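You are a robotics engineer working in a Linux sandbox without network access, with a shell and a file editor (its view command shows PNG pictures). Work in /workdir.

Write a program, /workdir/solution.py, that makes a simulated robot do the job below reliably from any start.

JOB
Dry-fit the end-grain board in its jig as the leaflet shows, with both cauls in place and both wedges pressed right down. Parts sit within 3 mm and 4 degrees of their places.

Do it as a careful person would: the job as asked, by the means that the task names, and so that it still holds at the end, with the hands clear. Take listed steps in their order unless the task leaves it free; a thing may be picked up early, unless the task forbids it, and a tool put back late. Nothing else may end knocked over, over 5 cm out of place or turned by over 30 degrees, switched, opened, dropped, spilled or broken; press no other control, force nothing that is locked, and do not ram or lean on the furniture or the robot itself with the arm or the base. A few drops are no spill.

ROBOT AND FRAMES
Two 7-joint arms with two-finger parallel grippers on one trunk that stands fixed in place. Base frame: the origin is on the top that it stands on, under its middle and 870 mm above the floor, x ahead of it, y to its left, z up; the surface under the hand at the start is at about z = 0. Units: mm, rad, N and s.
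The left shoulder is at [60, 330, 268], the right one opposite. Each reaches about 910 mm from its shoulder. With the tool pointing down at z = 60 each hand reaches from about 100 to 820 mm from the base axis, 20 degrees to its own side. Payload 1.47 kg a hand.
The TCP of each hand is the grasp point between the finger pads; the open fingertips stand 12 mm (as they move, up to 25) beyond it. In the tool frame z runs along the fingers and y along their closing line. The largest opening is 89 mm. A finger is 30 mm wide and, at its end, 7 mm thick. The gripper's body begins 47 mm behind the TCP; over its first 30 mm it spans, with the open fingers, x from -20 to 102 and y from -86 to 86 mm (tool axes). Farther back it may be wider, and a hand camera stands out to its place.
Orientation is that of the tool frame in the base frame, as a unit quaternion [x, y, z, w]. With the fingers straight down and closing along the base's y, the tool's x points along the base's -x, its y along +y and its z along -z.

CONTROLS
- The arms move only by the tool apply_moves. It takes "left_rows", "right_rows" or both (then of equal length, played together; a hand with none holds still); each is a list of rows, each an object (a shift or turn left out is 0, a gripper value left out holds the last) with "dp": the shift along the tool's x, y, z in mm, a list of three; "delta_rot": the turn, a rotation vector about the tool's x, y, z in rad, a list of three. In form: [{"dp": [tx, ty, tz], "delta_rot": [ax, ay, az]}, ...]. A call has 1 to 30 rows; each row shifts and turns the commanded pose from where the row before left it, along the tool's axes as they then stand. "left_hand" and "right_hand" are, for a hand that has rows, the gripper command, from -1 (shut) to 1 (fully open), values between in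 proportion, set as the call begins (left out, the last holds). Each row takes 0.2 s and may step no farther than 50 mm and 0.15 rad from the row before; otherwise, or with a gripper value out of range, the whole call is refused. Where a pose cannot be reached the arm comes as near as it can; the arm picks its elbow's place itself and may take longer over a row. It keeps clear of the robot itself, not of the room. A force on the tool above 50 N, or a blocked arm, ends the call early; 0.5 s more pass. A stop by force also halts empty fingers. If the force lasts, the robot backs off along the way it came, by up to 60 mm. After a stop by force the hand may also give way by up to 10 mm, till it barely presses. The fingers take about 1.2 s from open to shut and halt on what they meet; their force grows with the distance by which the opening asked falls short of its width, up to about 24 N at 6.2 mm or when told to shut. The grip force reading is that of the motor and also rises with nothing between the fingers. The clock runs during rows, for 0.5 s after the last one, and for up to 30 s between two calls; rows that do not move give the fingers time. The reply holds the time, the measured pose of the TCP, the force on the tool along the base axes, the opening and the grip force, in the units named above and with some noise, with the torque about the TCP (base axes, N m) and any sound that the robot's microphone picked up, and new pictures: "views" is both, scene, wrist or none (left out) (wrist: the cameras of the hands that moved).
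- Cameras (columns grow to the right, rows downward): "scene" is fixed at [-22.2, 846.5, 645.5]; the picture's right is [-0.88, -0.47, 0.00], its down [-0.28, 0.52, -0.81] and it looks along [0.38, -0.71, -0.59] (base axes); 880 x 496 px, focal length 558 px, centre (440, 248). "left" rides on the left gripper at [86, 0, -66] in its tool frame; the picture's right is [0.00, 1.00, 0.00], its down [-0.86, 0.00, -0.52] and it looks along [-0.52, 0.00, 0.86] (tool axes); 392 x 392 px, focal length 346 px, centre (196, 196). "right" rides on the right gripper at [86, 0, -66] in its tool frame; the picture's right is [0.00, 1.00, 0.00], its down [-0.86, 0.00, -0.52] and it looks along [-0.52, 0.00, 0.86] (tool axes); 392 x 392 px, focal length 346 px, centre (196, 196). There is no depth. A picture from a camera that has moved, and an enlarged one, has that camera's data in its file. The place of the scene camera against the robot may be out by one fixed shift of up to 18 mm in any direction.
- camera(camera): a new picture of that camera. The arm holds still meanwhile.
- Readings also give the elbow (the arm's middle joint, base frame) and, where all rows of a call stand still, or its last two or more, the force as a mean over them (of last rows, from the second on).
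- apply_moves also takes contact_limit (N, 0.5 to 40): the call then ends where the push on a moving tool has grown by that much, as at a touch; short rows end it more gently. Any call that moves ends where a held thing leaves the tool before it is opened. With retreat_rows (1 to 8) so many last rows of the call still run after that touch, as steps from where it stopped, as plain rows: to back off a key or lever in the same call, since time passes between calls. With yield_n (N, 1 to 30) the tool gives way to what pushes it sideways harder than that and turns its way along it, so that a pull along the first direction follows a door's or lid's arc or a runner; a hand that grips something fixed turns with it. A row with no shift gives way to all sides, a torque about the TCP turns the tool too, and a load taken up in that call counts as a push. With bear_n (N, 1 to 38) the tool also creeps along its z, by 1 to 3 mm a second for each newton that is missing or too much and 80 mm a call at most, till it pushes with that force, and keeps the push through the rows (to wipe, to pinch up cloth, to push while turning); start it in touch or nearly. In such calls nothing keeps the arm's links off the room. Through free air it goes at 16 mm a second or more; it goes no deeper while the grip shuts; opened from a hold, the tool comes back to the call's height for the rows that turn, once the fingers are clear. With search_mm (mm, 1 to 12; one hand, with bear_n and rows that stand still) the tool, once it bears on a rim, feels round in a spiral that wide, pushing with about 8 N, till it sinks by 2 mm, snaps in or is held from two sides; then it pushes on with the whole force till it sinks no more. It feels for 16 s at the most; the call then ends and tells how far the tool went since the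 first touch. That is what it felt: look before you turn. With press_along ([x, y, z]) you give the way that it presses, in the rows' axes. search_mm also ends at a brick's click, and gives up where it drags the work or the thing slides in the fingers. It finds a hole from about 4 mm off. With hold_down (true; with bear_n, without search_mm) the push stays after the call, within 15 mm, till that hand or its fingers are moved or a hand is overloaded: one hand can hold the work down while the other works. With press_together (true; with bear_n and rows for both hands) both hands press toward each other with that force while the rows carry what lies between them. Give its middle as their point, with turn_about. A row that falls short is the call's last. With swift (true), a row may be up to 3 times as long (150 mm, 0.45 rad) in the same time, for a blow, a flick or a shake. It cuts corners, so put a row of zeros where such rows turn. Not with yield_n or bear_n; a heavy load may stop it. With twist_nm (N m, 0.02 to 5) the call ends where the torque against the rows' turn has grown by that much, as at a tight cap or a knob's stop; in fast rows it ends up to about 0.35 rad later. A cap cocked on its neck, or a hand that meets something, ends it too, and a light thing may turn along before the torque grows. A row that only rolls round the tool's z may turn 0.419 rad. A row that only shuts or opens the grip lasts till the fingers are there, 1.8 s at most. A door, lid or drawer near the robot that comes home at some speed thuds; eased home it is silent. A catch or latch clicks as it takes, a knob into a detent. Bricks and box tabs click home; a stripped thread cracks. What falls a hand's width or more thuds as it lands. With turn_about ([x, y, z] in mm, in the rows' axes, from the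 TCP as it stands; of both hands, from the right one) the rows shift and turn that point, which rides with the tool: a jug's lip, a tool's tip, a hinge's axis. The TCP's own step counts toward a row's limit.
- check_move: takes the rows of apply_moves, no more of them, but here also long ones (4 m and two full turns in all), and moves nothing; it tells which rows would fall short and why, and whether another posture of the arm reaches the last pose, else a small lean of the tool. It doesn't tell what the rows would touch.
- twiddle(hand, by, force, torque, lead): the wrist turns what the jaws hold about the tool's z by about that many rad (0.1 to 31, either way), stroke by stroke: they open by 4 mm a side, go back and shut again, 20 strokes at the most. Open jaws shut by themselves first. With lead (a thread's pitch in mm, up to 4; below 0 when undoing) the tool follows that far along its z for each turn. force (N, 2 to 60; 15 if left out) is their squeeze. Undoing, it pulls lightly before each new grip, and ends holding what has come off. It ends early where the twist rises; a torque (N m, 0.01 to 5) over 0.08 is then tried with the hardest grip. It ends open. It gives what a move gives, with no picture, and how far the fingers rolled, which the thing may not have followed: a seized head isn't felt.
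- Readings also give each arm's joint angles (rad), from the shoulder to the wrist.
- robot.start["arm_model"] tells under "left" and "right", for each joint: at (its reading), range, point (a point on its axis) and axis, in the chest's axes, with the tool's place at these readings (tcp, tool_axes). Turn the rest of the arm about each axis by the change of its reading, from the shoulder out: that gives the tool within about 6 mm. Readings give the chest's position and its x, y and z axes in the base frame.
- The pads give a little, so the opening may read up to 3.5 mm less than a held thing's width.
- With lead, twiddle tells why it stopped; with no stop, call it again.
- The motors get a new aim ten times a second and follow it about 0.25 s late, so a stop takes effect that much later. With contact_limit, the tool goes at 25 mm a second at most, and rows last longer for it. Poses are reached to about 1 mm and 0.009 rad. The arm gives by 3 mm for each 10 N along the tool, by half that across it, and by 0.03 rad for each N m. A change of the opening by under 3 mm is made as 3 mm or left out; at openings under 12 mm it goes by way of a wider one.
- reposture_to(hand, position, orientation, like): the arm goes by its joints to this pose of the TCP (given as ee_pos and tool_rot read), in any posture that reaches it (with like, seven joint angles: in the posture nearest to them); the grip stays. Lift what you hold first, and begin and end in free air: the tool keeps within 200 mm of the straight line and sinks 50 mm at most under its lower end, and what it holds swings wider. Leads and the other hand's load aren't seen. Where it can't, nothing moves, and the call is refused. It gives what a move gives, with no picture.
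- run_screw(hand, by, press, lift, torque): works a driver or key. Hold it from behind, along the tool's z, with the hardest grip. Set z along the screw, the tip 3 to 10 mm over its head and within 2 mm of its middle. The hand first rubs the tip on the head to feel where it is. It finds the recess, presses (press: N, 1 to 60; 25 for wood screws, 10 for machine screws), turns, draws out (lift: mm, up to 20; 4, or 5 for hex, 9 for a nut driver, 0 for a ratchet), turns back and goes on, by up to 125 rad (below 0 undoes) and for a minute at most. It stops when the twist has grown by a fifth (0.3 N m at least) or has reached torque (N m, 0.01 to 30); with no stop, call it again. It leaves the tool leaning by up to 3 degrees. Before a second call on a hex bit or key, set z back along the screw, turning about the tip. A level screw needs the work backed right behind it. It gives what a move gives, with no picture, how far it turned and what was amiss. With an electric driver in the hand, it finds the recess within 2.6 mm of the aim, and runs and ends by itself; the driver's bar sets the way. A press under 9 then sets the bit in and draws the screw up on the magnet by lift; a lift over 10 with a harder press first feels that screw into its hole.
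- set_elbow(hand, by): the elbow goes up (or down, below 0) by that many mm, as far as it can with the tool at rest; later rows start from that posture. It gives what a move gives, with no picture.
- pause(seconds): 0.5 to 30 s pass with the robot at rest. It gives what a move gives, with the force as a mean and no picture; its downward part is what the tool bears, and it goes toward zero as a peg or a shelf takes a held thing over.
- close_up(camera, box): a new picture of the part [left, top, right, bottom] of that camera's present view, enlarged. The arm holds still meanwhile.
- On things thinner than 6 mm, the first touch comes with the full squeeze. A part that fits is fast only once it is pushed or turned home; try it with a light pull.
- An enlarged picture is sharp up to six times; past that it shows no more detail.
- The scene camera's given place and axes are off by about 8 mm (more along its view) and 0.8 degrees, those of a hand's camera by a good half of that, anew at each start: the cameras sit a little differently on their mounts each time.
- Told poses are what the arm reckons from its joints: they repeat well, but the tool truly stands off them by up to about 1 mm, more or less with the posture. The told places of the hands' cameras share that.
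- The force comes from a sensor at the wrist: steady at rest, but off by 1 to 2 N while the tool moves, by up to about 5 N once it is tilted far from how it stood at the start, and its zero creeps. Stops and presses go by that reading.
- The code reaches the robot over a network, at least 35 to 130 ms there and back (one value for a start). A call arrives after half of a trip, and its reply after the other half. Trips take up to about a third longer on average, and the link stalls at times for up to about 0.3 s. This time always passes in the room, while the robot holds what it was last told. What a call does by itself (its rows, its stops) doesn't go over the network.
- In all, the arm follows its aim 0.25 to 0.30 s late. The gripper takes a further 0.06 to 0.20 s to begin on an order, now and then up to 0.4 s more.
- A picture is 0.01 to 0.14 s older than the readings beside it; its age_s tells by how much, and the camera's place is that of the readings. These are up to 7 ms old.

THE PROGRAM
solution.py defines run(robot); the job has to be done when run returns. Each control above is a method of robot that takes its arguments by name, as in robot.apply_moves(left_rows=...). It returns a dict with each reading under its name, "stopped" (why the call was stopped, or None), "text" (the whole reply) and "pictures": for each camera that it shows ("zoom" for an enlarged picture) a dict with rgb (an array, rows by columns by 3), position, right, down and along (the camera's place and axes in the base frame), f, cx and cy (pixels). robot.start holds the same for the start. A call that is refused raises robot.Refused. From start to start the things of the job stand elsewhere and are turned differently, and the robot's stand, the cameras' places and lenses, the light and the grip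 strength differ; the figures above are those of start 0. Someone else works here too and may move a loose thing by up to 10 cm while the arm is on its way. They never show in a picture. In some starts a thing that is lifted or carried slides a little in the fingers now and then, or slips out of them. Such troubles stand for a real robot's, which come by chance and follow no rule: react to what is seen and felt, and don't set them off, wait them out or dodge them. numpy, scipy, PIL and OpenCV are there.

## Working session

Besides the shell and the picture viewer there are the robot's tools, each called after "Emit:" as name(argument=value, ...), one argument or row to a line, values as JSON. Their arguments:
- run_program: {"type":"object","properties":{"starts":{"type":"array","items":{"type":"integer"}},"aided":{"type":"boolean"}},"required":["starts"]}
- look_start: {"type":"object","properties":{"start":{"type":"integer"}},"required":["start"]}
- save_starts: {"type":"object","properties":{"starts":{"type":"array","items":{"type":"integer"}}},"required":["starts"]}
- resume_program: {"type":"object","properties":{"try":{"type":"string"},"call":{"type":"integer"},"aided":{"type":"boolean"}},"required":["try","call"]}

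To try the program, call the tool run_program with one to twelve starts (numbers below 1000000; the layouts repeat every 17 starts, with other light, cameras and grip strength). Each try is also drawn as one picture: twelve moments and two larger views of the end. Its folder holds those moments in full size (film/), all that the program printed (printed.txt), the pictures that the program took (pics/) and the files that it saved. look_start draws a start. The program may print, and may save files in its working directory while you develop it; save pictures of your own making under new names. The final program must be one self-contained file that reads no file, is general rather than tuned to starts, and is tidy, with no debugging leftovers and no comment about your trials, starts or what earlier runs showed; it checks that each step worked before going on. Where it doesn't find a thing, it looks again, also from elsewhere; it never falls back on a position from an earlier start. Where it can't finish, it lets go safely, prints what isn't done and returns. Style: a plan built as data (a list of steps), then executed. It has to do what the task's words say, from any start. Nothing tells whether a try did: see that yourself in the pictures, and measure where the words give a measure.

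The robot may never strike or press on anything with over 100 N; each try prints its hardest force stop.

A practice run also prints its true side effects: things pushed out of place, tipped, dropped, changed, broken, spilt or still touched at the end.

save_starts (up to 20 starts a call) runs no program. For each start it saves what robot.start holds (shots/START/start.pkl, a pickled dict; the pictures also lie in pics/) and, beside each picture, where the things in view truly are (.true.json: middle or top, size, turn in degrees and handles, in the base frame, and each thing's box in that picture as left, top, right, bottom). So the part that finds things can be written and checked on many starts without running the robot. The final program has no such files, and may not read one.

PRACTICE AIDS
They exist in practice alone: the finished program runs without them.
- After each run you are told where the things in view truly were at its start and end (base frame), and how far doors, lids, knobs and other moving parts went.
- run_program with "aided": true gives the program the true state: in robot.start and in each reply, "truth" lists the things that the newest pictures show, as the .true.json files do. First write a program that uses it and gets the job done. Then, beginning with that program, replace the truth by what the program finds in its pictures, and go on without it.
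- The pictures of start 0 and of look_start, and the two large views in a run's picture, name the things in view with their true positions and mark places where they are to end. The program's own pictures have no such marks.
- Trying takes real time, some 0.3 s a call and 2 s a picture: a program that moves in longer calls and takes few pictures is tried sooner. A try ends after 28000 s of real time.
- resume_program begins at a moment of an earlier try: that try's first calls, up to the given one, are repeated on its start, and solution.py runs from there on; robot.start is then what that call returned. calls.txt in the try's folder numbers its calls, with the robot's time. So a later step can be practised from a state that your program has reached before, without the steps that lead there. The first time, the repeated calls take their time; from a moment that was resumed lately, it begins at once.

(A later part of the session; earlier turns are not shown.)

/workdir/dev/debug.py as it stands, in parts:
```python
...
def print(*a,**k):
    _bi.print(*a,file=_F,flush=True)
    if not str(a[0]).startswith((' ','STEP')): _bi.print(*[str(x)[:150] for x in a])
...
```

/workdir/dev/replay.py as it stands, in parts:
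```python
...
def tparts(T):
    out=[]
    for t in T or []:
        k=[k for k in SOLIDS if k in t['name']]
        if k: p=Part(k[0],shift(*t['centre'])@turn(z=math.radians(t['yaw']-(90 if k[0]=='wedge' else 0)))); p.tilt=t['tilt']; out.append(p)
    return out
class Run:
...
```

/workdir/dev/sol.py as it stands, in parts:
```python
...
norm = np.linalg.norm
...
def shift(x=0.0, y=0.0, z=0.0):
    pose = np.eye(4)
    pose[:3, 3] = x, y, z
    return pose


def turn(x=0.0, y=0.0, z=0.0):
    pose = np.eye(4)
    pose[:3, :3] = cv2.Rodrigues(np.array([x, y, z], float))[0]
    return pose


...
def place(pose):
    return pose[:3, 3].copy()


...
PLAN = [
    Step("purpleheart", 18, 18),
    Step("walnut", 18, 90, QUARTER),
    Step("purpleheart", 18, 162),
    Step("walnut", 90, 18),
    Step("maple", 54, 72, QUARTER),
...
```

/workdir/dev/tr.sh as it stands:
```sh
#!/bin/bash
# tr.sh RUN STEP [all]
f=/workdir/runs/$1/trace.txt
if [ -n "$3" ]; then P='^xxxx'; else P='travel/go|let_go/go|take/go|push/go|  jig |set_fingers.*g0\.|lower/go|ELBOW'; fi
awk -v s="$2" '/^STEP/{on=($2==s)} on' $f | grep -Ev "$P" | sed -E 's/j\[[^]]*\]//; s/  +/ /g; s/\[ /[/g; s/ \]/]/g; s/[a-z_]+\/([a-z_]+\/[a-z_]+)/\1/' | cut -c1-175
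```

Emit:
run_program(
  starts=[1,8,9,15,17,20,21,29,31,19,23,27],
  aided=true,
)

```text
start 1: the program ran to its end; ended at 793 s after 480 calls; force stops 0; side effects: none; picture: runs/015_start1/film.png
truly, at the start (base frame, mm): purpleheart end-grain block middle [180.0, 74.0, 23.0], turned 25.0 degrees; walnut end-grain block middle [440.0, 335.0, 23.0], turned 15.0 degrees; purpleheart end-grain block middle [179.0, -266.0, 23.0], turned -166.0 degrees; walnut end-grain block middle [350.0, 275.0, 23.0], turned -90.0 degrees; maple end-grain block middle [280.0, 293.0, 23.0], turned -90.0 degrees; cherry end-grain block middle [280.0, 190.0, 23.0], turned -90.0 degrees; padauk end-grain block middle [433.0, 258.0, 23.0], turned -45.0 degrees; cherry end-grain block middle [207.0, -395.0, 23.0], turned -127.0 degrees; maple end-grain block middle [211.0, 150.0, 23.0], turned 121.0 degrees; walnut end-grain block middle [397.0, 189.0, 23.0], turned 1.0 degrees; purpleheart end-grain block middle [280.0, 105.0, 23.0], turned -90.0 degrees; walnut end-grain block middle [193.0, 261.0, 23.0], turned -139.0 degrees; purpleheart end-grain block middle [211.0, -468.0, 23.0], turned -87.0 degrees; taped caul middle [368.0, -394.0, 22.0], turned -87.0 degrees; clamping wedge middle [308.0, -301.0, 32.0], turned -114.0 degrees; taped caul middle [423.0, -391.0, 22.0], turned -87.0 degrees
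truly, at the end (base frame, mm): purpleheart end-grain block middle [399.0, -10.0, 34.0], turned 90.0 degrees; walnut end-grain block middle [327.0, -10.0, 34.0], turned 0.0 degrees; purpleheart end-grain block middle [255.0, -154.0, 34.0], turned 180.0 degrees; walnut end-grain block middle [399.0, -82.0, 34.0], turned -90.0 degrees; maple end-grain block middle [291.0, -100.0, 34.0], turned -90.0 degrees; cherry end-grain block middle [309.0, -46.0, 34.0], turned 0.0 degrees; padauk end-grain block middle [327.0, -82.0, 34.0], turned 180.0 degrees; cherry end-grain block middle [345.0, -118.0, 34.0], turned 0.0 degrees; maple end-grain block middle [363.0, -64.0, 34.0], turned 90.0 degrees; walnut end-grain block middle [327.0, -154.0, 34.0], turned 180.0 degrees; purpleheart end-grain block middle [399.0, -154.0, 34.0], turned 180.0 degrees; walnut end-grain block middle [255.0, -82.0, 34.0], turned 90.0 degrees; purpleheart end-grain block middle [255.0, -10.0, 34.0], turned 90.0 degrees; taped caul middle [327.0, -180.0, 33.0], turned 0.0 degrees; clamping wedge middle [211.0, -82.0, 43.0], turned 180.0 degrees; taped caul middle [229.0, -83.0, 33.0], turned 90.0 degrees
Looking again: the purpleheart is not where it was seen
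The board is dry-fitted, with both cauls in place and both wedges down.
END t 791.1 calls 480

start 8: the program ran to its end; ended at 790 s after 513 calls; force stops 0; side effects: none; picture: runs/015_start8/film.png
truly, at the start (base frame, mm): purpleheart end-grain block middle [214.0, 47.0, 23.0], turned -89.0 degrees; walnut end-grain block middle [442.0, 203.0, 23.0], turned -152.0 degrees; purpleheart end-grain block middle [249.0, -422.0, 23.0], turned 52.0 degrees; walnut end-grain block middle [352.0, 219.0, 23.0], turned -89.0 degrees; maple end-grain block middle [281.0, 236.0, 23.0], turned -89.0 degrees; cherry end-grain block middle [283.0, 133.0, 23.0], turned -89.0 degrees; padauk end-grain block middle [228.0, 274.0, 23.0], turned 5.0 degrees; cherry end-grain block middle [381.0, -335.0, 23.0], turned 175.0 degrees; maple end-grain block middle [192.0, 144.0, 23.0], turned 171.0 degrees; walnut end-grain block middle [424.0, 80.0, 23.0], turned -89.0 degrees; purpleheart end-grain block middle [284.0, 48.0, 23.0], turned -89.0 degrees; walnut end-grain block middle [354.0, 79.0, 23.0], turned -89.0 degrees; purpleheart end-grain block middle [229.0, -543.0, 23.0], turned 145.0 degrees; taped caul middle [370.0, -455.0, 22.0], turned -90.0 degrees; clamping wedge middle [303.0, -318.0, 32.0], turned -154.0 degrees; taped caul middle [425.0, -455.0, 22.0], turned -90.0 degrees
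truly, at the end (base frame, mm): purpleheart end-grain block middle [399.0, -204.0, 34.0], turned -90.0 degrees; walnut end-grain block middle [327.0, -204.0, 34.0], turned 180.0 degrees; purpleheart end-grain block middle [255.0, -204.0, 34.0], turned 0.0 degrees; walnut end-grain block middle [327.0, -60.0, 34.0], turned 0.0 degrees; maple end-grain block middle [363.0, -114.0, 34.0], turned -90.0 degrees; cherry end-grain block middle [309.0, -96.0, 34.0], turned 0.0 degrees; padauk end-grain block middle [327.0, -132.0, 34.0], turned -90.0 degrees; cherry end-grain block middle [345.0, -168.0, 34.0], turned 180.0 degrees; maple end-grain block middle [291.0, -150.0, 34.0], turned 90.0 degrees; walnut end-grain block middle [255.0, -132.0, 34.0], turned -90.0 degrees; walnut end-grain block middle [399.0, -132.0, 34.0], turned -90.0 degrees; purpleheart end-grain block middle [255.0, -60.0, 34.0], turned -90.0 degrees; taped caul middle [229.0, -133.0, 33.0], turned 90.0 degrees; clamping wedge middle [211.0, -132.0, 43.0], turned 180.0 degrees; taped caul middle [326.0, -230.0, 33.0], turned 0.0 degrees; clamping wedge middle [328.0, -248.0, 43.0], turned -90.0 degrees
Looking again: stopped in row 8 (left hand): the held thing left the tool; the commanded pose is now the measured one
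Looking again: stopped in row 5 (left hand): the held thing left the tool; the commanded pose is now the measured one
The board is dry-fitted, with both cauls in place and both wedges down.
END t 788.6 calls 513

start 9: the program ran to its end; ended at 906 s after 570 calls; force stops 0; side effects: none; picture: runs/015_start9/film.png
truly, at the start (base frame, mm): purpleheart end-grain block middle [180.0, 280.0, 23.0], turned -82.0 degrees; walnut end-grain block middle [450.0, 442.0, 23.0], turned -57.0 degrees; purpleheart end-grain block middle [266.0, -268.0, 23.0], turned 52.0 degrees; walnut end-grain block middle [350.0, 425.0, 23.0], turned -90.0 degrees; maple end-grain block middle [258.0, 480.0, 23.0], turned -5.0 degrees; cherry end-grain block middle [280.0, 340.0, 23.0], turned -90.0 degrees; padauk end-grain block middle [178.0, 438.0, 23.0], turned 147.0 degrees; cherry end-grain block middle [184.0, -228.0, 23.0], turned 37.0 degrees; maple end-grain block middle [210.0, 355.0, 23.0], turned -90.0 degrees; walnut end-grain block middle [420.0, 285.0, 23.0], turned -90.0 degrees; purpleheart end-grain block middle [286.0, 270.0, 23.0], turned -2.0 degrees; walnut end-grain block middle [350.0, 285.0, 23.0], turned -90.0 degrees; purpleheart end-grain block middle [242.0, -329.0, 23.0], turned -104.0 degrees; taped caul middle [370.0, -255.0, 22.0], turned -90.0 degrees; clamping wedge middle [267.0, -177.0, 32.0], turned -45.0 degrees; taped caul middle [425.0, -255.0, 22.0], turned -90.0 degrees
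truly, at the end (base frame, mm): purpleheart end-grain block middle [255.0, -4.0, 34.0], turned 180.0 degrees; walnut end-grain block middle [255.0, 68.0, 34.0], turned -90.0 degrees; purpleheart end-grain block middle [399.0, -4.0, 34.0], turned 0.0 degrees; walnut end-grain block middle [399.0, 68.0, 34.0], turned 90.0 degrees; maple end-grain block middle [363.0, 86.0, 34.0], turned -90.0 degrees; cherry end-grain block middle [309.0, 104.0, 34.0], turned 0.0 degrees; padauk end-grain block middle [327.0, 68.0, 34.0], turned 0.0 degrees; cherry end-grain block middle [345.0, 32.0, 34.0], turned 0.0 degrees; maple end-grain block middle [291.0, 50.0, 34.0], turned 90.0 degrees; walnut end-grain block middle [327.0, -4.0, 34.0], turned 0.0 degrees; purpleheart end-grain block middle [399.0, 140.0, 34.0], turned 90.0 degrees; walnut end-grain block middle [327.0, 140.0, 34.0], turned 0.0 degrees; purpleheart end-grain block middle [255.0, 140.0, 34.0], turned 0.0 degrees; taped caul middle [326.0, -30.0, 33.0], turned -180.0 degrees; clamping wedge middle [327.0, -48.0, 43.0], turned -90.0 degrees; taped caul middle [229.0, 68.0, 33.0], turned -90.0 degrees
Looking again: stopped in row 6 (right hand): the held thing left the tool; the commanded pose is now the measured one
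Looking again: the left arm fell short
The board is dry-fitted, with both cauls in place and both wedges down.
END t 906.4 calls 570

start 15: the program ran to its end; ended at 780 s after 512 calls; force stops 0; side effects: none; picture: runs/015_start15/film.png
truly, at the start (base frame, mm): purpleheart end-grain block middle [205.0, 149.0, 23.0], turned -90.0 degrees; walnut end-grain block middle [416.0, 318.0, 23.0], turned -90.0 degrees; purpleheart end-grain block middle [213.0, -216.0, 23.0], turned -76.0 degrees; walnut end-grain block middle [346.0, 318.0, 23.0], turned -90.0 degrees; maple end-grain block middle [276.0, 336.0, 23.0], turned -90.0 degrees; cherry end-grain block middle [276.0, 249.0, 23.0], turned -174.0 degrees; padauk end-grain block middle [198.0, 387.0, 23.0], turned 83.0 degrees; cherry end-grain block middle [210.0, -335.0, 23.0], turned -90.0 degrees; maple end-grain block middle [205.0, 249.0, 23.0], turned -90.0 degrees; walnut end-grain block middle [415.0, 178.0, 23.0], turned -90.0 degrees; purpleheart end-grain block middle [267.0, 123.0, 23.0], turned -153.0 degrees; walnut end-grain block middle [345.0, 178.0, 23.0], turned -90.0 degrees; taped caul middle [371.0, -355.0, 22.0], turned -90.0 degrees; clamping wedge middle [290.0, -295.0, 32.0], turned 180.0 degrees; taped caul middle [425.0, -355.0, 22.0], turned -90.0 degrees; clamping wedge middle [337.0, -375.0, 19.0], turned 1.0 degrees
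truly, at the end (base frame, mm): purpleheart end-grain block middle [399.0, -104.0, 34.0], turned -90.0 degrees; walnut end-grain block middle [327.0, -104.0, 34.0], turned 0.0 degrees; purpleheart end-grain block middle [255.0, -104.0, 34.0], turned 90.0 degrees; walnut end-grain block middle [255.0, -32.0, 34.0], turned -90.0 degrees; maple end-grain block middle [363.0, -14.0, 34.0], turned -90.0 degrees; cherry end-grain block middle [309.0, 4.0, 34.0], turned 180.0 degrees; padauk end-grain block middle [327.0, -32.0, 34.0], turned 0.0 degrees; cherry end-grain block middle [345.0, -68.0, 34.0], turned 0.0 degrees; maple end-grain block middle [291.0, -50.0, 34.0], turned -90.0 degrees; walnut end-grain block middle [327.0, 40.0, 34.0], turned 0.0 degrees; purpleheart end-grain block middle [399.0, 40.0, 34.0], turned -90.0 degrees; walnut end-grain block middle [399.0, -32.0, 34.0], turned -90.0 degrees; purpleheart end-grain block middle [255.0, 40.0, 34.0], turned 90.0 degrees; taped caul middle [229.0, -32.0, 33.0], turned -90.0 degrees; clamping wedge middle [326.0, -148.0, 43.0], turned -90.0 degrees; taped caul middle [326.0, -130.0, 33.0], turned 0.0 degrees
The board is dry-fitted, with both cauls in place and both wedges down.
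END t 779.7 calls 512

start 17: the program ran to its end; ended at 948 s after 617 calls; force stops 0; side effects: none; picture: runs/015_start17/film.png
truly, at the start (base frame, mm): purpleheart end-grain block middle [427.0, 372.0, 23.0], turned 92.0 degrees; walnut end-grain block middle [428.0, 468.0, 23.0], turned 111.0 degrees; purpleheart end-grain block middle [270.0, -117.0, 23.0], turned -49.0 degrees; walnut end-grain block middle [346.0, 430.0, 23.0], turned -97.0 degrees; maple end-grain block middle [279.0, 457.0, 23.0], turned -97.0 degrees; cherry end-grain block middle [266.0, 355.0, 23.0], turned -97.0 degrees; cherry end-grain block middle [210.0, -235.0, 23.0], turned -90.0 degrees; walnut end-grain block middle [398.0, 283.0, 23.0], turned -97.0 degrees; purpleheart end-grain block middle [256.0, 270.0, 23.0], turned -97.0 degrees; walnut end-grain block middle [329.0, 291.0, 23.0], turned -97.0 degrees; purpleheart end-grain block middle [247.0, -348.0, 23.0], turned 136.0 degrees; taped caul middle [370.0, -255.0, 22.0], turned -90.0 degrees; clamping wedge middle [296.0, -215.0, 32.0], turned 1.0 degrees; taped caul middle [426.0, -279.0, 22.0], turned -90.0 degrees; clamping wedge middle [317.0, -341.0, 32.0], turned 124.0 degrees; filler tub middle [660.0, 400.0, 92.0], turned -130.0 degrees
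truly, at the end (base frame, mm): purpleheart end-grain block middle [399.0, 140.0, 34.0], turned 0.0 degrees; walnut end-grain block middle [255.0, 68.0, 34.0], turned -90.0 degrees; purpleheart end-grain block middle [399.0, -4.0, 34.0], turned -90.0 degrees; walnut end-grain block middle [399.0, 68.0, 34.0], turned 90.0 degrees; maple end-grain block middle [363.0, 86.0, 34.0], turned 90.0 degrees; cherry end-grain block middle [345.0, 32.0, 34.0], turned 180.0 degrees; padauk end-grain block middle [327.0, 68.0, 34.0], turned 180.0 degrees; cherry end-grain block middle [309.0, 104.0, 34.0], turned 180.0 degrees; maple end-grain block middle [291.0, 50.0, 34.0], turned 90.0 degrees; walnut end-grain block middle [327.0, 140.0, 34.0], turned 0.0 degrees; purpleheart end-grain block middle [255.0, 140.0, 34.0], turned 180.0 degrees; walnut end-grain block middle [327.0, -4.0, 34.0], turned 0.0 degrees; purpleheart end-grain block middle [255.0, -4.0, 34.0], turned 0.0 degrees; taped caul middle [328.0, -30.0, 33.0], turned -180.0 degrees; clamping wedge middle [326.0, -48.0, 43.0], turned -90.0 degrees; taped caul middle [229.0, 69.0, 33.0], turned -90.0 degrees
Looking again: stopped in row 10 (left hand): the held thing left the tool; the commanded pose is now the measured one
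The board is dry-fitted, with both cauls in place and both wedges down.
END t 947.9 calls 617

start 20: the program ran to its end; ended at 761 s after 495 calls; force stops 0; side effects: none; picture: runs/015_start20/film.png
truly, at the start (base frame, mm): purpleheart end-grain block middle [185.0, 105.0, 23.0], turned 48.0 degrees; walnut end-grain block middle [442.0, 341.0, 23.0], turned 29.0 degrees; purpleheart end-grain block middle [224.0, -279.0, 23.0], turned 31.0 degrees; walnut end-grain block middle [422.0, 258.0, 23.0], turned 7.0 degrees; maple end-grain block middle [310.0, 271.0, 23.0], turned 155.0 degrees; cherry end-grain block middle [280.0, 190.0, 23.0], turned -90.0 degrees; padauk end-grain block middle [210.0, 247.0, 23.0], turned 127.0 degrees; cherry end-grain block middle [191.0, -419.0, 23.0], turned 129.0 degrees; maple end-grain block middle [203.0, 168.0, 23.0], turned 8.0 degrees; walnut end-grain block middle [420.0, 135.0, 23.0], turned -90.0 degrees; purpleheart end-grain block middle [280.0, 105.0, 23.0], turned -90.0 degrees; walnut end-grain block middle [350.0, 135.0, 23.0], turned -90.0 degrees; purpleheart end-grain block middle [416.0, -267.0, 23.0], turned 40.0 degrees; taped caul middle [363.0, -395.0, 22.0], turned -88.0 degrees; clamping wedge middle [302.0, -277.0, 32.0], turned -5.0 degrees; taped caul middle [417.0, -392.0, 22.0], turned -88.0 degrees
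truly, at the end (base frame, mm): purpleheart end-grain block middle [399.0, -154.0, 34.0], turned 0.0 degrees; walnut end-grain block middle [255.0, -82.0, 34.0], turned -90.0 degrees; purpleheart end-grain block middle [255.0, -154.0, 34.0], turned 0.0 degrees; walnut end-grain block middle [327.0, -154.0, 34.0], turned 0.0 degrees; maple end-grain block middle [363.0, -64.0, 34.0], turned 90.0 degrees; cherry end-grain block middle [309.0, -46.0, 34.0], turned 0.0 degrees; padauk end-grain block middle [327.0, -82.0, 34.0], turned 90.0 degrees; cherry end-grain block middle [345.0, -118.0, 34.0], turned 180.0 degrees; maple end-grain block middle [291.0, -100.0, 34.0], turned -90.0 degrees; walnut end-grain block middle [327.0, -10.0, 34.0], turned 0.0 degrees; purpleheart end-grain block middle [399.0, -10.0, 34.0], turned -90.0 degrees; walnut end-grain block middle [399.0, -82.0, 34.0], turned -90.0 degrees; purpleheart end-grain block middle [255.0, -10.0, 34.0], turned 180.0 degrees; taped caul middle [229.0, -82.0, 33.0], turned 90.0 degrees; clamping wedge middle [211.0, -81.0, 43.0], turned -180.0 degrees; taped caul middle [327.0, -180.0, 33.0], turned 0.0 degrees
The board is dry-fitted, with both cauls in place and both wedges down.
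END t 759.6 calls 495

start 21: the program ran to its end; ended at 751 s after 497 calls; force stops 0; side effects: none; picture: runs/015_start21/film.png
truly, at the start (base frame, mm): purpleheart end-grain block middle [180.0, 185.0, 23.0], turned -135.0 degrees; walnut end-grain block middle [437.0, 392.0, 23.0], turned 115.0 degrees; purpleheart end-grain block middle [291.0, -226.0, 23.0], turned 36.0 degrees; walnut end-grain block middle [341.0, 366.0, 23.0], turned -93.0 degrees; maple end-grain block middle [272.0, 387.0, 23.0], turned -93.0 degrees; cherry end-grain block middle [267.0, 284.0, 23.0], turned -93.0 degrees; cherry end-grain block middle [177.0, -269.0, 23.0], turned 166.0 degrees; maple end-grain block middle [176.0, 276.0, 23.0], turned 163.0 degrees; walnut end-grain block middle [405.0, 223.0, 23.0], turned -93.0 degrees; purpleheart end-grain block middle [265.0, 212.0, 23.0], turned -118.0 degrees; walnut end-grain block middle [335.0, 226.0, 23.0], turned -93.0 degrees; purpleheart end-grain block middle [232.0, -406.0, 23.0], turned 73.0 degrees; taped caul middle [370.0, -355.0, 22.0], turned -90.0 degrees; clamping wedge middle [254.0, -296.0, 32.0], turned 9.0 degrees; taped caul middle [425.0, -355.0, 22.0], turned -90.0 degrees; clamping wedge middle [290.0, -405.0, 32.0], turned 180.0 degrees
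truly, at the end (base frame, mm): purpleheart end-grain block middle [255.0, 40.0, 34.0], turned 180.0 degrees; walnut end-grain block middle [255.0, -32.0, 34.0], turned 90.0 degrees; purpleheart end-grain block middle [399.0, -104.0, 34.0], turned 0.0 degrees; walnut end-grain block middle [327.0, -104.0, 34.0], turned -180.0 degrees; maple end-grain block middle [363.0, -14.0, 34.0], turned 90.0 degrees; cherry end-grain block middle [309.0, 4.0, 34.0], turned 0.0 degrees; padauk end-grain block middle [327.0, -32.0, 34.0], turned -90.0 degrees; cherry end-grain block middle [345.0, -68.0, 34.0], turned 180.0 degrees; maple end-grain block middle [291.0, -50.0, 34.0], turned 90.0 degrees; walnut end-grain block middle [327.0, 40.0, 34.0], turned 0.0 degrees; purpleheart end-grain block middle [399.0, 40.0, 34.0], turned 180.0 degrees; walnut end-grain block middle [399.0, -32.0, 34.0], turned -90.0 degrees; purpleheart end-grain block middle [255.0, -104.0, 34.0], turned -180.0 degrees; taped caul middle [229.0, -33.0, 33.0], turned 90.0 degrees; clamping wedge middle [211.0, -33.0, 43.0], turned -180.0 degrees; taped caul middle [327.0, -130.0, 33.0], turned 0.0 degrees
Looking again: the purpleheart slipped out of the fingers
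The board is dry-fitted, with both cauls in place and both wedges down.
END t 750.6 calls 497

start 29: the program ran to its end; ended at 735 s after 474 calls; force stops 0; side effects: none; picture: runs/015_start29/film.png
truly, at the start (base frame, mm): purpleheart end-grain block middle [205.0, 272.0, 23.0], turned -19.0 degrees; walnut end-grain block middle [407.0, 484.0, 23.0], turned 101.0 degrees; walnut end-grain block middle [278.0, 462.0, 23.0], turned -79.0 degrees; maple end-grain block middle [180.0, 481.0, 23.0], turned -169.0 degrees; cherry end-grain block middle [270.0, 332.0, 23.0], turned -89.0 degrees; padauk end-grain block middle [404.0, 391.0, 23.0], turned 2.0 degrees; cherry end-grain block middle [244.0, -196.0, 23.0], turned 93.0 degrees; maple end-grain block middle [193.0, 403.0, 23.0], turned 90.0 degrees; walnut end-grain block middle [410.0, 278.0, 23.0], turned -89.0 degrees; purpleheart end-grain block middle [271.0, 247.0, 23.0], turned -89.0 degrees; walnut end-grain block middle [340.0, 277.0, 23.0], turned -89.0 degrees; taped caul middle [370.0, -255.0, 22.0], turned -90.0 degrees; clamping wedge middle [290.0, -195.0, 32.0], turned 180.0 degrees; taped caul middle [449.0, -216.0, 22.0], turned 111.0 degrees; leaflet middle [572.0, 100.0, 133.0], turned -90.0 degrees; glue-up jig middle [310.0, 50.0, 22.0], turned -90.0 degrees
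truly, at the end (base frame, mm): purpleheart end-grain block middle [255.0, 140.0, 34.0], turned -90.0 degrees; walnut end-grain block middle [327.0, 140.0, 34.0], turned 0.0 degrees; walnut end-grain block middle [399.0, 68.0, 34.0], turned 90.0 degrees; maple end-grain block middle [291.0, 50.0, 34.0], turned 90.0 degrees; cherry end-grain block middle [309.0, 104.0, 34.0], turned 0.0 degrees; padauk end-grain block middle [327.0, 68.0, 34.0], turned 0.0 degrees; cherry end-grain block middle [345.0, 32.0, 34.0], turned 180.0 degrees; maple end-grain block middle [363.0, 86.0, 34.0], turned -90.0 degrees; walnut end-grain block middle [255.0, 68.0, 34.0], turned -90.0 degrees; purpleheart end-grain block middle [399.0, 140.0, 34.0], turned -90.0 degrees; walnut end-grain block middle [327.0, -4.0, 34.0], turned 0.0 degrees; purpleheart end-grain block middle [255.0, -4.0, 34.0], turned 0.0 degrees; taped caul middle [327.0, -30.0, 33.0], turned 180.0 degrees; clamping wedge middle [211.0, 68.0, 43.0], turned -180.0 degrees; taped caul middle [229.0, 68.0, 33.0], turned -90.0 degrees; clamping wedge middle [326.0, -48.0, 43.0], turned -90.0 degrees
The board is dry-fitted, with both cauls in place and both wedges down.
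END t 735.1 calls 474

start 31: the program ran to its end; ended at 712 s after 468 calls; force stops 0; side effects: none; picture: runs/015_start31/film.png
truly, at the start (base frame, mm): purpleheart end-grain block middle [184.0, 29.0, 23.0], turned 3.0 degrees; walnut end-grain block middle [437.0, 295.0, 23.0], turned 155.0 degrees; purpleheart end-grain block middle [315.0, -322.0, 23.0], turned -73.0 degrees; walnut end-grain block middle [349.0, 240.0, 23.0], turned -89.0 degrees; maple end-grain block middle [191.0, 187.0, 23.0], turned -118.0 degrees; cherry end-grain block middle [280.0, 154.0, 23.0], turned -89.0 degrees; padauk end-grain block middle [184.0, 275.0, 23.0], turned -16.0 degrees; cherry end-grain block middle [200.0, -432.0, 23.0], turned -30.0 degrees; maple end-grain block middle [192.0, 108.0, 23.0], turned 9.0 degrees; walnut end-grain block middle [421.0, 102.0, 23.0], turned -89.0 degrees; purpleheart end-grain block middle [282.0, 69.0, 23.0], turned -89.0 degrees; walnut end-grain block middle [351.0, 100.0, 23.0], turned -89.0 degrees; purpleheart end-grain block middle [176.0, -501.0, 23.0], turned -175.0 degrees; taped caul middle [370.0, -455.0, 22.0], turned -90.0 degrees; clamping wedge middle [248.0, -364.0, 32.0], turned -121.0 degrees; taped caul middle [425.0, -455.0, 22.0], turned -90.0 degrees
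truly, at the end (base frame, mm): purpleheart end-grain block middle [399.0, -204.0, 34.0], turned 0.0 degrees; walnut end-grain block middle [255.0, -132.0, 34.0], turned 90.0 degrees; purpleheart end-grain block middle [255.0, -60.0, 34.0], turned 0.0 degrees; walnut end-grain block middle [327.0, -204.0, 34.0], turned 0.0 degrees; maple end-grain block middle [363.0, -114.0, 34.0], turned -90.0 degrees; cherry end-grain block middle [309.0, -96.0, 34.0], turned 0.0 degrees; padauk end-grain block middle [327.0, -132.0, 34.0], turned -90.0 degrees; cherry end-grain block middle [345.0, -168.0, 34.0], turned 0.0 degrees; maple end-grain block middle [291.0, -150.0, 34.0], turned -90.0 degrees; walnut end-grain block middle [327.0, -60.0, 34.0], turned 0.0 degrees; purpleheart end-grain block middle [399.0, -60.0, 34.0], turned -90.0 degrees; walnut end-grain block middle [399.0, -132.0, 34.0], turned -90.0 degrees; purpleheart end-grain block middle [255.0, -204.0, 34.0], turned 0.0 degrees; taped caul middle [326.0, -230.0, 33.0], turned 0.0 degrees; clamping wedge middle [211.0, -133.0, 43.0], turned 180.0 degrees; taped caul middle [229.0, -134.0, 33.0], turned 90.0 degrees
The board is dry-fitted, with both cauls in place and both wedges down.
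END t 710.6 calls 468

start 19: the program ran to its end; ended at 758 s after 495 calls; force stops 0; side effects: none; picture: runs/015_start19/film.png
truly, at the start (base frame, mm): purpleheart end-grain block middle [206.0, 199.0, 23.0], turned -155.0 degrees; walnut end-grain block middle [418.0, 314.0, 23.0], turned -94.0 degrees; purpleheart end-grain block middle [247.0, -221.0, 23.0], turned 61.0 degrees; walnut end-grain block middle [348.0, 318.0, 23.0], turned -94.0 degrees; maple end-grain block middle [273.0, 377.0, 23.0], turned 90.0 degrees; cherry end-grain block middle [273.0, 238.0, 23.0], turned -94.0 degrees; padauk end-grain block middle [211.0, 363.0, 23.0], turned -94.0 degrees; cherry end-grain block middle [230.0, -313.0, 23.0], turned -67.0 degrees; maple end-grain block middle [193.0, 283.0, 23.0], turned -95.0 degrees; walnut end-grain block middle [409.0, 174.0, 23.0], turned -94.0 degrees; purpleheart end-grain block middle [278.0, 128.0, 23.0], turned 44.0 degrees; walnut end-grain block middle [339.0, 178.0, 23.0], turned -94.0 degrees; purpleheart end-grain block middle [214.0, -409.0, 23.0], turned 98.0 degrees; taped caul middle [369.0, -319.0, 22.0], turned -94.0 degrees; clamping wedge middle [291.0, -280.0, 32.0], turned 177.0 degrees; taped caul middle [422.0, -347.0, 22.0], turned -93.0 degrees
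truly, at the end (base frame, mm): purpleheart end-grain block middle [255.0, 40.0, 34.0], turned 180.0 degrees; walnut end-grain block middle [327.0, -104.0, 34.0], turned 180.0 degrees; purpleheart end-grain block middle [399.0, -104.0, 34.0], turned 90.0 degrees; walnut end-grain block middle [255.0, -32.0, 34.0], turned 90.0 degrees; maple end-grain block middle [363.0, -14.0, 34.0], turned 90.0 degrees; cherry end-grain block middle [309.0, 4.0, 34.0], turned 0.0 degrees; padauk end-grain block middle [327.0, -32.0, 34.0], turned 180.0 degrees; cherry end-grain block middle [345.0, -68.0, 34.0], turned 0.0 degrees; maple end-grain block middle [291.0, -50.0, 34.0], turned 90.0 degrees; walnut end-grain block middle [327.0, 40.0, 34.0], turned 0.0 degrees; purpleheart end-grain block middle [399.0, 40.0, 34.0], turned 90.0 degrees; walnut end-grain block middle [399.0, -32.0, 34.0], turned -90.0 degrees; purpleheart end-grain block middle [255.0, -104.0, 34.0], turned 90.0 degrees; taped caul middle [229.0, -32.0, 33.0], turned -90.0 degrees; clamping wedge middle [211.0, -31.0, 43.0], turned 180.0 degrees; taped caul middle [327.0, -130.0, 33.0], turned 180.0 degrees
Looking again: the maple is not where it was seen
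The board is dry-fitted, with both cauls in place and both wedges down.
END t 757.8 calls 495

start 23: the program ran to its end; ended at 780 s after 502 calls; force stops 0; side effects: none; picture: runs/015_start23/film.png
truly, at the start (base frame, mm): purpleheart end-grain block middle [216.0, 169.0, 23.0], turned 3.0 degrees; walnut end-grain block middle [409.0, 333.0, 23.0], turned -87.0 degrees; purpleheart end-grain block middle [241.0, -234.0, 23.0], turned 156.0 degrees; walnut end-grain block middle [339.0, 328.0, 23.0], turned -87.0 degrees; maple end-grain block middle [268.0, 342.0, 23.0], turned -87.0 degrees; cherry end-grain block middle [275.0, 239.0, 23.0], turned -87.0 degrees; padauk end-grain block middle [182.0, 382.0, 23.0], turned 107.0 degrees; cherry end-grain block middle [261.0, -368.0, 23.0], turned 17.0 degrees; maple end-grain block middle [192.0, 248.0, 23.0], turned 0.0 degrees; walnut end-grain block middle [418.0, 193.0, 23.0], turned -87.0 degrees; purpleheart end-grain block middle [282.0, 141.0, 23.0], turned 70.0 degrees; walnut end-grain block middle [348.0, 189.0, 23.0], turned -87.0 degrees; purpleheart end-grain block middle [231.0, -453.0, 23.0], turned 18.0 degrees; taped caul middle [370.0, -355.0, 22.0], turned -90.0 degrees; clamping wedge middle [290.0, -295.0, 32.0], turned 180.0 degrees; taped caul middle [425.0, -355.0, 22.0], turned -90.0 degrees
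truly, at the end (base frame, mm): purpleheart end-grain block middle [399.0, -104.0, 34.0], turned -90.0 degrees; walnut end-grain block middle [399.0, -32.0, 34.0], turned -90.0 degrees; purpleheart end-grain block middle [255.0, -104.0, 34.0], turned -90.0 degrees; walnut end-grain block middle [327.0, 40.0, 34.0], turned 0.0 degrees; maple end-grain block middle [363.0, -14.0, 34.0], turned -90.0 degrees; cherry end-grain block middle [309.0, 4.0, 34.0], turned 0.0 degrees; padauk end-grain block middle [327.0, -32.0, 34.0], turned 0.0 degrees; cherry end-grain block middle [345.0, -68.0, 34.0], turned 0.0 degrees; maple end-grain block middle [291.0, -50.0, 34.0], turned -90.0 degrees; walnut end-grain block middle [255.0, -32.0, 34.0], turned -90.0 degrees; purpleheart end-grain block middle [399.0, 40.0, 34.0], turned 90.0 degrees; walnut end-grain block middle [327.0, -104.0, 34.0], turned 0.0 degrees; purpleheart end-grain block middle [255.0, 40.0, 34.0], turned 90.0 degrees; taped caul middle [229.0, -32.0, 33.0], turned 90.0 degrees; clamping wedge middle [328.0, -148.0, 43.0], turned -90.0 degrees; taped caul middle [328.0, -130.0, 33.0], turned 0.0 degrees
Looking again: something is in the way of the fingers at the walnut
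The board is dry-fitted, with both cauls in place and both wedges down.
END t 780.5 calls 502

start 27: the program ran to its end; ended at 745 s after 465 calls; force stops 0; side effects: none; picture: runs/015_start27/film.png
truly, at the start (base frame, mm): purpleheart end-grain block middle [182.0, 218.0, 23.0], turned -14.0 degrees; walnut end-grain block middle [420.0, 325.0, 23.0], turned -90.0 degrees; purpleheart end-grain block middle [271.0, -234.0, 23.0], turned 158.0 degrees; walnut end-grain block middle [336.0, 377.0, 23.0], turned 87.0 degrees; maple end-grain block middle [280.0, 343.0, 23.0], turned -90.0 degrees; cherry end-grain block middle [278.0, 227.0, 23.0], turned 22.0 degrees; padauk end-grain block middle [183.0, 355.0, 23.0], turned 62.0 degrees; cherry end-grain block middle [189.0, -334.0, 23.0], turned 165.0 degrees; maple end-grain block middle [198.0, 293.0, 23.0], turned 175.0 degrees; walnut end-grain block middle [420.0, 185.0, 23.0], turned -90.0 degrees; purpleheart end-grain block middle [280.0, 118.0, 23.0], turned 32.0 degrees; walnut end-grain block middle [350.0, 185.0, 23.0], turned -90.0 degrees; purpleheart end-grain block middle [200.0, -443.0, 23.0], turned -123.0 degrees; taped caul middle [370.0, -355.0, 22.0], turned -90.0 degrees; clamping wedge middle [296.0, -326.0, 32.0], turned 114.0 degrees; taped caul middle [425.0, -355.0, 22.0], turned -90.0 degrees
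truly, at the end (base frame, mm): purpleheart end-grain block middle [255.0, 40.0, 34.0], turned -90.0 degrees; walnut end-grain block middle [327.0, 40.0, 34.0], turned 0.0 degrees; purpleheart end-grain block middle [399.0, -104.0, 34.0], turned 90.0 degrees; walnut end-grain block middle [255.0, -32.0, 34.0], turned -90.0 degrees; maple end-grain block middle [291.0, -50.0, 34.0], turned -90.0 degrees; cherry end-grain block middle [309.0, 4.0, 34.0], turned 0.0 degrees; padauk end-grain block middle [327.0, -32.0, 34.0], turned -90.0 degrees; cherry end-grain block middle [345.0, -68.0, 34.0], turned 180.0 degrees; maple end-grain block middle [363.0, -14.0, 34.0], turned 90.0 degrees; walnut end-grain block middle [327.0, -104.0, 34.0], turned 0.0 degrees; purpleheart end-grain block middle [399.0, 40.0, 34.0], turned 90.0 degrees; walnut end-grain block middle [399.0, -32.0, 34.0], turned -90.0 degrees; purpleheart end-grain block middle [255.0, -104.0, 34.0], turned 0.0 degrees; taped caul middle [229.0, -32.0, 33.0], turned 90.0 degrees; clamping wedge middle [328.0, -148.0, 43.0], turned -90.0 degrees; taped caul middle [326.0, -130.0, 33.0], turned 0.0 degrees
The board is dry-fitted, with both cauls in place and both wedges down.
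END t 745.0 calls 465
```

```bash
cd /workdir && export OMP_NUM_THREADS=1 OPENBLAS_NUM_THREADS=1 && cp -r src /tmp/src_015; cat > dev/endcheck.py <<'E'
from replay import *
for d in sorted(glob.glob(f'runs/{sys.argv[1]}_*')):
    R=Run(d); P=[p for n in sorted(R.pics)[-4:] for p in tparts(R.pics[n][3])][::-1]
    Y=min((-42,8,58,108,158),key=lambda y:abs(y-R.jig['right'][1,3])); J=shift(417,Y,20)@turn(z=math.pi); out=[]
    for s in PLAN:
        g=place(J@s.pose); c=[p for p in P if p.kind==s.kind and norm(place(p.pose)-g)<15]
        out.append('%.1f'%norm(place(c[0].pose)-g) if c else '?')
    print(d[5:],' '.join(out),'| jig err',place(R.jig['right']-J)[:2].round(1),place(R.jig['left']-J)[:2].round(1))
E
python3 dev/endcheck.py 015; for s in 8 9 17 21 23; do echo == $s; grep "Looking\|^STEP" runs/015_start$s/trace.txt | grep -B1 -A3 Looking | cut -c1-60; done
```

```text
015_start1 0.0 0.0 0.0 0.0 0.0 0.0 0.0 0.0 0.0 0.0 0.0 0.0 0.0 0.0 1.0 ? 0.0 | jig err [ 0.6 -0.9] [ 0.3 -2.1]
015_start15 0.0 0.0 0.0 0.0 0.0 0.0 0.0 0.0 0.0 0.0 0.0 0.0 0.0 1.0 0.0 1.0 ? | jig err [-0.2  0.2] [-1.1  0.6]
015_start17 0.0 0.0 0.0 0.0 0.0 0.0 0.0 0.0 0.0 0.0 0.0 0.0 0.0 1.0 1.0 1.0 ? | jig err [1.3 0.3] [0.5 0.7]
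015_start19 0.0 0.0 0.0 0.0 0.0 0.0 0.0 0.0 0.0 0.0 0.0 0.0 0.0 0.0 0.0 ? 1.0 | jig err [ 1.3 -0.9] [ 0.9 -0.9]
015_start20 0.0 0.0 0.0 0.0 0.0 0.0 0.0 0.0 0.0 0.0 0.0 0.0 0.0 0.0 0.0 ? 1.0 | jig err [ 1.  -0.9] [ 1.4 -1.5]
015_start21 0.0 0.0 0.0 0.0 0.0 0.0 0.0 0.0 0.0 0.0 0.0 0.0 0.0 0.0 1.0 ? 1.0 | jig err [ 0.2 -1.3] [ 1.  -1.3]
015_start23 0.0 0.0 0.0 0.0 0.0 0.0 0.0 0.0 0.0 0.0 0.0 0.0 0.0 1.0 0.0 1.0 ? | jig err [-0.6 -1.4] [ 0.4 -0.4]
015_start27 0.0 0.0 0.0 0.0 0.0 0.0 0.0 0.0 0.0 0.0 0.0 0.0 0.0 1.0 0.0 1.0 ? | jig err [-0.3  0.6] [0.2 0.2]
015_start29 0.0 0.0 0.0 0.0 0.0 0.0 0.0 0.0 0.0 0.0 0.0 0.0 0.0 0.0 0.0 1.0 0.0 | jig err [ 1. -1.] [0.4 0.2]
015_start31 0.0 0.0 0.0 0.0 0.0 0.0 0.0 0.0 0.0 0.0 0.0 0.0 0.0 1.0 2.0 ? 1.0 | jig err [0.4 0.2] [ 1.  -1.2]
015_start8 0.0 0.0 0.0 0.0 0.0 0.0 0.0 0.0 0.0 0.0 0.0 0.0 0.0 1.0 1.0 ? 0.0 | jig err [-0.8 -2.2] [0.1 0.3]
015_start9 0.0 0.0 0.0 0.0 0.0 0.0 0.0 0.0 0.0 0.0 0.0 0.0 0.0 1.0 0.0 0.0 ? | jig err [ 1.  -0.6] [ 0.4 -0.4]
== 8
STEP 1 walnut call 68 t120
Looking again: stopped in row 8 (left hand): the held thing 
STEP 1 walnut call 94 t151
STEP 2 purpleheart call 119 t188
STEP 3 walnut call 144 t224
--
STEP 8 maple call 271 t415
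Looking again: stopped in row 5 (left hand): the held thing 
STEP 8 maple call 290 t441
STEP 9 walnut call 315 t477
STEP 10 purpleheart call 340 t514
== 9
STEP 2 purpleheart call 94 t170
Looking again: stopped in row 6 (right hand): the held thing
STEP 2 purpleheart call 113 t194
STEP 3 walnut call 138 t236
STEP 4 maple call 165 t280
--
STEP 8 maple call 270 t452
Looking again: the left arm fell short
STEP 8 maple call 288 t476
STEP 9 walnut call 314 t519
STEP 10 purpleheart call 341 t562
== 17
STEP 5 cherry call 168 t279
Looking again: stopped in row 10 (left hand): the held thing
STEP 5 cherry call 195 t314
STEP 6 padauk call 221 t355
STEP 7 cherry call 247 t397
== 21
STEP 2 purpleheart call 93 t150
Looking again: the purpleheart slipped out of the fingers
STEP 2 purpleheart call 125 t190
STEP 3 walnut call 142 t211
STEP 4 maple call 167 t250
== 23
STEP 1 walnut call 68 t120
Looking again: something is in the way of the fingers at the
STEP 1 walnut call 85 t135
STEP 2 purpleheart call 109 t175
STEP 3 walnut call 134 t212
```

```bash
cd /workdir && awk '/^STEP/{on=($2==8)} on' runs/015_start9/trace.txt | head -9 | cut -c1-260; dev/tr.sh 015_start9 8 | grep plan; echo; dev/tr.sh 015_start23 1 | head -16; echo; grep "^STEP" runs/015_start17/trace.txt | tr '\n' ';'; echo; for s in 1 8 9 15 17 19 20 21 23 27 29 31; do for k in 15 16; do dev/tr.sh 015_start$s $k | grep -E "put_wedge|Looking|TEXT" | sed -E 's/\(.* hand\): //' | cut -c1-150; done; done
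```

```text
STEP 8 maple call 270 t452
   .271 t453 use/travel/go r n2 [345.   31.7 134.4] F[ 0.4 -0.4  0.8] w88.8 g0.1 j[-0.3  0.3  1.2  2.2 -0.3  0.9 -0.4]  
   .272 t457 use/travel/go r n15 [ 330.1 -500.3  298.4] F[ 0.1 -0.8  0.9] w88.8 g0.1 j[-0.9 -0.6  0.3  2.3  0.1  1.4 -0.7]  
  plan cpu 0.1 left mapl [211.1 354.5  23. ] y90.3 t0 s0.91 grip [21.2  0.  21.3] w36/56 pick [ 90.3 -17.2  -0. ] put [292.1  49.5  33.9] [-90.  -17.2  -0. ]
   .274 t460 take/travel/go l n14 [210.6 374.7  99.3] F[ 0.3 -0.6 -0.1] w88.8 g0.1 j[-0.6 -1.  -0.1  3.1  0.2  1.2  0.9]  
  @275 take: mapl [211.  355.8  23. ] y89.8 t0 s0.99 | true [210.0, 355.0, 23.0] y-90.0 t0 err [1.  0.8 0. ]
   .276 t462 fetch/take/go l n2 [211.2 377.5  74. ] F[-0.3 -0.8 -0.4] w55.9 g0.0 j[-0.6 -0.8  0.   3.2  0.3  1.   0.8]  
   .277 t462 fetch/take/set_fingers l n1 [211.3 377.5  74.1] F[-0.2 -0.7 -0.4] w55.9 g0.1 j[-0.6 -0.8  0.   3.2  0.3  1.   0.8]  
   .278 t464 fetch/take/feel l n7 [211.5 377.6  64.4] F[ 0.4 -0.4 -0.6] w55.9 g0.0 j[-0.8 -0.8  0.3  3.2  0.5  1.   0.6]  
 plan cpu 0.1 left mapl [211.1 354.5 23.] y90.3 t0 s0.91 grip [21.2 0. 21.3] w36/56 pick [90.3 -17.2 -0.] put [292.1 49.5 33.9] [-90. -17.2 -0.]
 plan cpu 0.0 left mapl [210.8 354.7 23.] y90.1 t0 s0.95 grip [14.2 0. 21.3] w36/56 pick [90.1 -17.2 -0.] put [292.1 49.5 33.9] [-90. -17.2 -0.]

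STEP 1 walnut call 68 t120
 plan cpu 0.1 left waln [347.6 188.8 23.] y92.9 t0 s0.97 grip [-0. 0. 22.4] w36/56 pick [-87.1 -0. -0.] put [399.1 -32.6 34.] [-90.2 -0. -0.]
 @71 take: waln [347.6 188.6 23.] y93.3 t0 s1.00 | true [348.0, 189.0, 23.0] y-87.0 t0 err [-0.4 -0.4 0.]
 .74 t126 take/feel l n8 [347.1 188.7 58.8] F[-1. 0.1 1.4] w55.7 g0.1 row 6 (left hand): TOUCH 
Looking again: something is in the way of the fingers at the walnut
 @85 scan [347.1 188.7 58.8] 290 cpu 1.3
 waln [409.2 332.2 23.] y92.8 t0 s0.98 | true [409.0, 333.0, 23.0] y-87.0 t0 err [0.2 -0.8 0.]
 mapl [268.3 342.2 23.] y93.4 t0 s0.97 | true [268.0, 342.0, 23.0] y-87.0 t0 err [0.3 0.2 0.]
 waln [339.4 328.1 23.] y93.2 t0 s0.96 | true [339.0, 328.0, 23.0] y-87.0 t0 err [0.4 0.1 0.]
 purp [215.7 169.3 23.] y4.7 t0 s0.93 | true [216.0, 169.0, 23.0] y3.0 t0 err [-0.3 0.3 0.]
 mapl [191.7 248.4 23.] y0.9 t0 s0.87 | true [192.0, 248.0, 23.0] y0.0 t0 err [-0.3 0.4 0.]
 waln [417.4 192.6 23.] y93.2 t0 s0.98 | true [418.0, 193.0, 23.0] y-87.0 t0 err [-0.6 -0.4 0.]
 waln [365.5 213.2 23.] y93.4 t0 s0.97 | true [366.0, 213.0, 23.0] y-87.0 t0 err [-0.5 0.2 0.]
 cher [274.4 239.4 23.] y93.6 t0 s0.97 | true [275.0, 239.0, 23.0] y-87.0 t0 err [-0.6 0.4 0.]
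STEP 1 walnut call 85 t135
 plan cpu 0.1 left waln [409.2 332.2 23.] y92.8 t0 s0.98 grip [-0. 0. 22.4] w36/56 pick [-87.2 -0. -0.] put [399.1 -32.6 34.] [-90.2 -0. -0.]

STEP 0 purpleheart call 44 t81;STEP 1 walnut call 69 t120;STEP 2 purpleheart call 93 t160;STEP 3 walnut call 118 t198;STEP 4 maple call 143 t238;STEP 5 cherry call 168 t279;STEP 5 cherry call 195 t314;STEP 6 padauk call 221 t355;STEP 7 cherry call 247 t397;STEP 7 cherry call 268 t433;STEP 7 cherry call 290 t469;STEP 7 cherry call 313 t502;STEP 8 maple call 339 t540;STEP 9 walnut call 364 t578;STEP 10 purpleheart call 388 t615;STEP 11 walnut call 413 t651;STEP 12 purpleheart call 437 t691;STEP 13 caul call 464 t733;STEP 14 caul call 522 t808;STEP 15 wedge call 559 t853;STEP 16 wedge call 582 t894;
 .432 t712 put_wedge/feel r n26 [326.7 -196.4 76.4] F[-0.4 -4.2 1.7] w19.6 g27.9 
 .456 t757 put_wedge/feel r n25 [211.9 -83.3 78.] F[-0.2 -0.4 0.8] w19.6 g28.1 
 .465 t717 put_wedge/feel r n26 [325.7 -248.3 77.] F[0.6 3.4 0.5] w19.6 g28.2 
 .489 t758 put_wedge/feel r n25 [211.2 -131.9 75.3] F[2.4 -0.3 0.1] w19.6 g28.2 
 .510 t819 put_wedge/feel r n26 [327.1 -47.1 77.8] F[-0.9 -0.6 0.6] w19.6 g27.4 
 .535 t865 put_wedge/feel r n26 [212. 69.8 77.1] F[-3.9 -2.2 3.4] w19.6 g27.9 
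 .439 t669 put_wedge/feel r n26 [325.6 -146.9 77.2] F[2.7 0.9 0.9] w19.6 g28.0 
 .486 t746 put_wedge/feel r n26 [211.7 -31.5 77.8] F[3.2 0.6 1.2] w19.6 g28.0 
 .571 t876 put_wedge/feel r n25 [327.3 -47.4 77.3] F[-0.2 3.2 0.8] w19.5 g27.9 
 .595 t918 put_wedge/feel r n26 [212.5 69.8 76.3] F[-3. 0.1 1.] w19.5 g28.0 
 .445 t681 put_wedge/feel r n25 [325.9 -147.3 76.8] F[2.6 -0.1 1.4] w19.6 g28.5 
 .469 t723 put_wedge/feel r n26 [213. -30.8 76.1] F[-4.6 -1. 4.] w19.6 g28.1 
 .447 t682 put_wedge/feel r n26 [326.7 -197.2 75.5] F[1.3 -0.2 -0.5] w19.7 g27.8 
 .471 t728 put_wedge/feel r n25 [212.7 -83.3 76.7] F[-3.2 0.2 0.4] w19.7 g28.3 
 .450 t676 put_wedge/feel r n26 [326.8 -148.1 76.7] F[0.3 1.1 0.2] w19.6 g27.8 
 .474 t719 put_wedge/feel r n26 [211.7 -32.8 76.3] F[0. 0.2 -0.2] w19.6 g28.4 
 .456 t705 put_wedge/feel r n26 [327. -148.4 76.1] F[-0.1 0.2 0.2] w19.7 g28.1 
 .480 t750 put_wedge/feel r n26 [210.8 -33.5 75.9] F[-0.3 -1. -0.1] w19.7 g27.2 
 .419 t668 put_wedge/feel r n26 [326. -147.2 72.5] F[0.6 0.2 0.] w54.0 g27.4 
 .443 t713 put_wedge/feel r n26 [211. -32.5 77.3] F[4.2 -0.5 1.7] w19.6 g27.5 
 .428 t663 put_wedge/feel r n26 [326.3 -47.9 76.5] F[-0.2 3.2 0.5] w19.6 g28.0 
 .452 t705 put_wedge/feel r n26 [212.2 66.7 76.7] F[0.5 -0.1 0.3] w19.6 g28.2 
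 .421 t641 put_wedge/feel r n26 [327.4 -246.9 75.3] F[-0.4 -0.8 -0.4] w19.5 g25.1 
 .445 t680 put_wedge/feel r n26 [211. -133.2 73.3] F[-2.6 1. 1.1] w54.0 g24.6 
```

```bash
cd /workdir && for s in 1 8 9 15 17 19 20 21 23 27 29 31; do for k in 13 14; do echo -n "$s/$k:"; dev/tr.sh 015_start$s $k all | grep -A1 -E "inspect:" | sed -E 's/.*inspect: caul (\[[^]]*\]).*true (\[[^]]*\]).*/ est \1 true \2/; s/--//; s/ (33|32|19|20)\.?[0-9]?\]/]/g; s/\.0,/ /g' | tr -d '\n'; echo; done; done
```

```text
1/13: est [328.4 -180.4] true [327  -180 ] jig [418.6 6.9]
1/14: est [229.6 -81.8] true [229  -83 ] jig [416.9 8.]
8/13: est [326. -231.1] true [326  -230 ] jig [416.7 -43.7]
8/14: est [226.8 -133.6] true [228  -133 ] jig [415.3 -43.8]
9/13: est [327.1 -33.7] true [326  -34 ] jig [419.2 157.] est [325.9 -28.9] true [326  -30 ] jig [418.2 157.2]
9/14: est [223.7 70.] true [224  69 ] jig [417.4 156.6] est [223.7 70.1] true [224  68 ] jig [417.1 157.1] est [230.2 69.] true [229  68 ] jig [418.2 157.2]
15/13: est [326. -129.6] true [326  -131 ] jig [417.7 58.2]
15/14: est [228. -29.4] true [229  -31 ] jig [416. 58.] est [228.1 -30.1] true [229  -32 ] jig [416. 57.9]
17/13: est [326.8 -31.3] true [325  -32 ] jig [419.3 158.2] est [331. -31.4] true [329  -32 ] jig [418.9 158.2] est [324.3 -32.1] true [325  -32 ] jig [417.7 157.5] est [328.9 -31.5] true [327  -32 ] jig [418.4 158.2] est [328.2 -28.2] true [327  -30 ] jig [418. 158.3]
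17/14: est [222.9 71.3] true [223  70 ] jig [417.3 158.7] est [222.8 71.2] true [223  69 ] jig [416.9 158.9] est [230.8 70.2] true [229  69 ] jig [418.4 158.4]
19/13: est [327.2 -129.5] true [327  -130 ] jig [419.7 57.3]
19/14: est [228.6 -31.6] true [229  -32 ] jig [416.8 56.8]
20/13: est [325.8 -181.9] true [326  -181 ] jig [418.6 6.6] est [330.8 -181.5] true [329  -181 ] jig [419.1 6.8] est [325.5 -181.3] true [327  -181 ] jig [417.1 6.9]
20/14: est [227.7 -84.] true [227  -84 ] jig [416.6 7.5] est [228. -82.7] true [228  -82 ] jig [416.7 7.3]
21/13: est [327.3 -132.2] true [327  -132 ] jig [417.7 56.6] est [326.8 -130.] true [327  -130 ] jig [417.3 56.5]
21/14: est [229.6 -33.1] true [229  -33 ] jig [416.9 56.5]
23/13: est [327.5 -134.3] true [328  -133 ] jig [416.1 56.1] est [327. -130.3] true [327  -130 ] jig [416. 56.7]
23/14: est [226.9 -33.4] true [227  -32 ] jig [415.7 56.5] est [229.1 -33.2] true [229  -32 ] jig [416.3 56.8]
27/13: est [325.6 -130.] true [326  -130 ] jig [415.8 57.9]
27/14: est [228.6 -32.9] true [228  -32 ] jig [416.3 58.4]
29/13: est [329.3 -34.3] true [328  -34 ] jig [419.2 156.5] est [328. -29.3] true [327  -30 ] jig [418.3 157.2]
29/14: est [228.4 69.] true [228  67 ] jig [417.1 157.2]
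31/13: est [327.7 -230.2] true [326  -230 ] jig [417.7 -42.9]
31/14: est [229.4 -133.1] true [229  -134 ] jig [416.6 -42.1]
```

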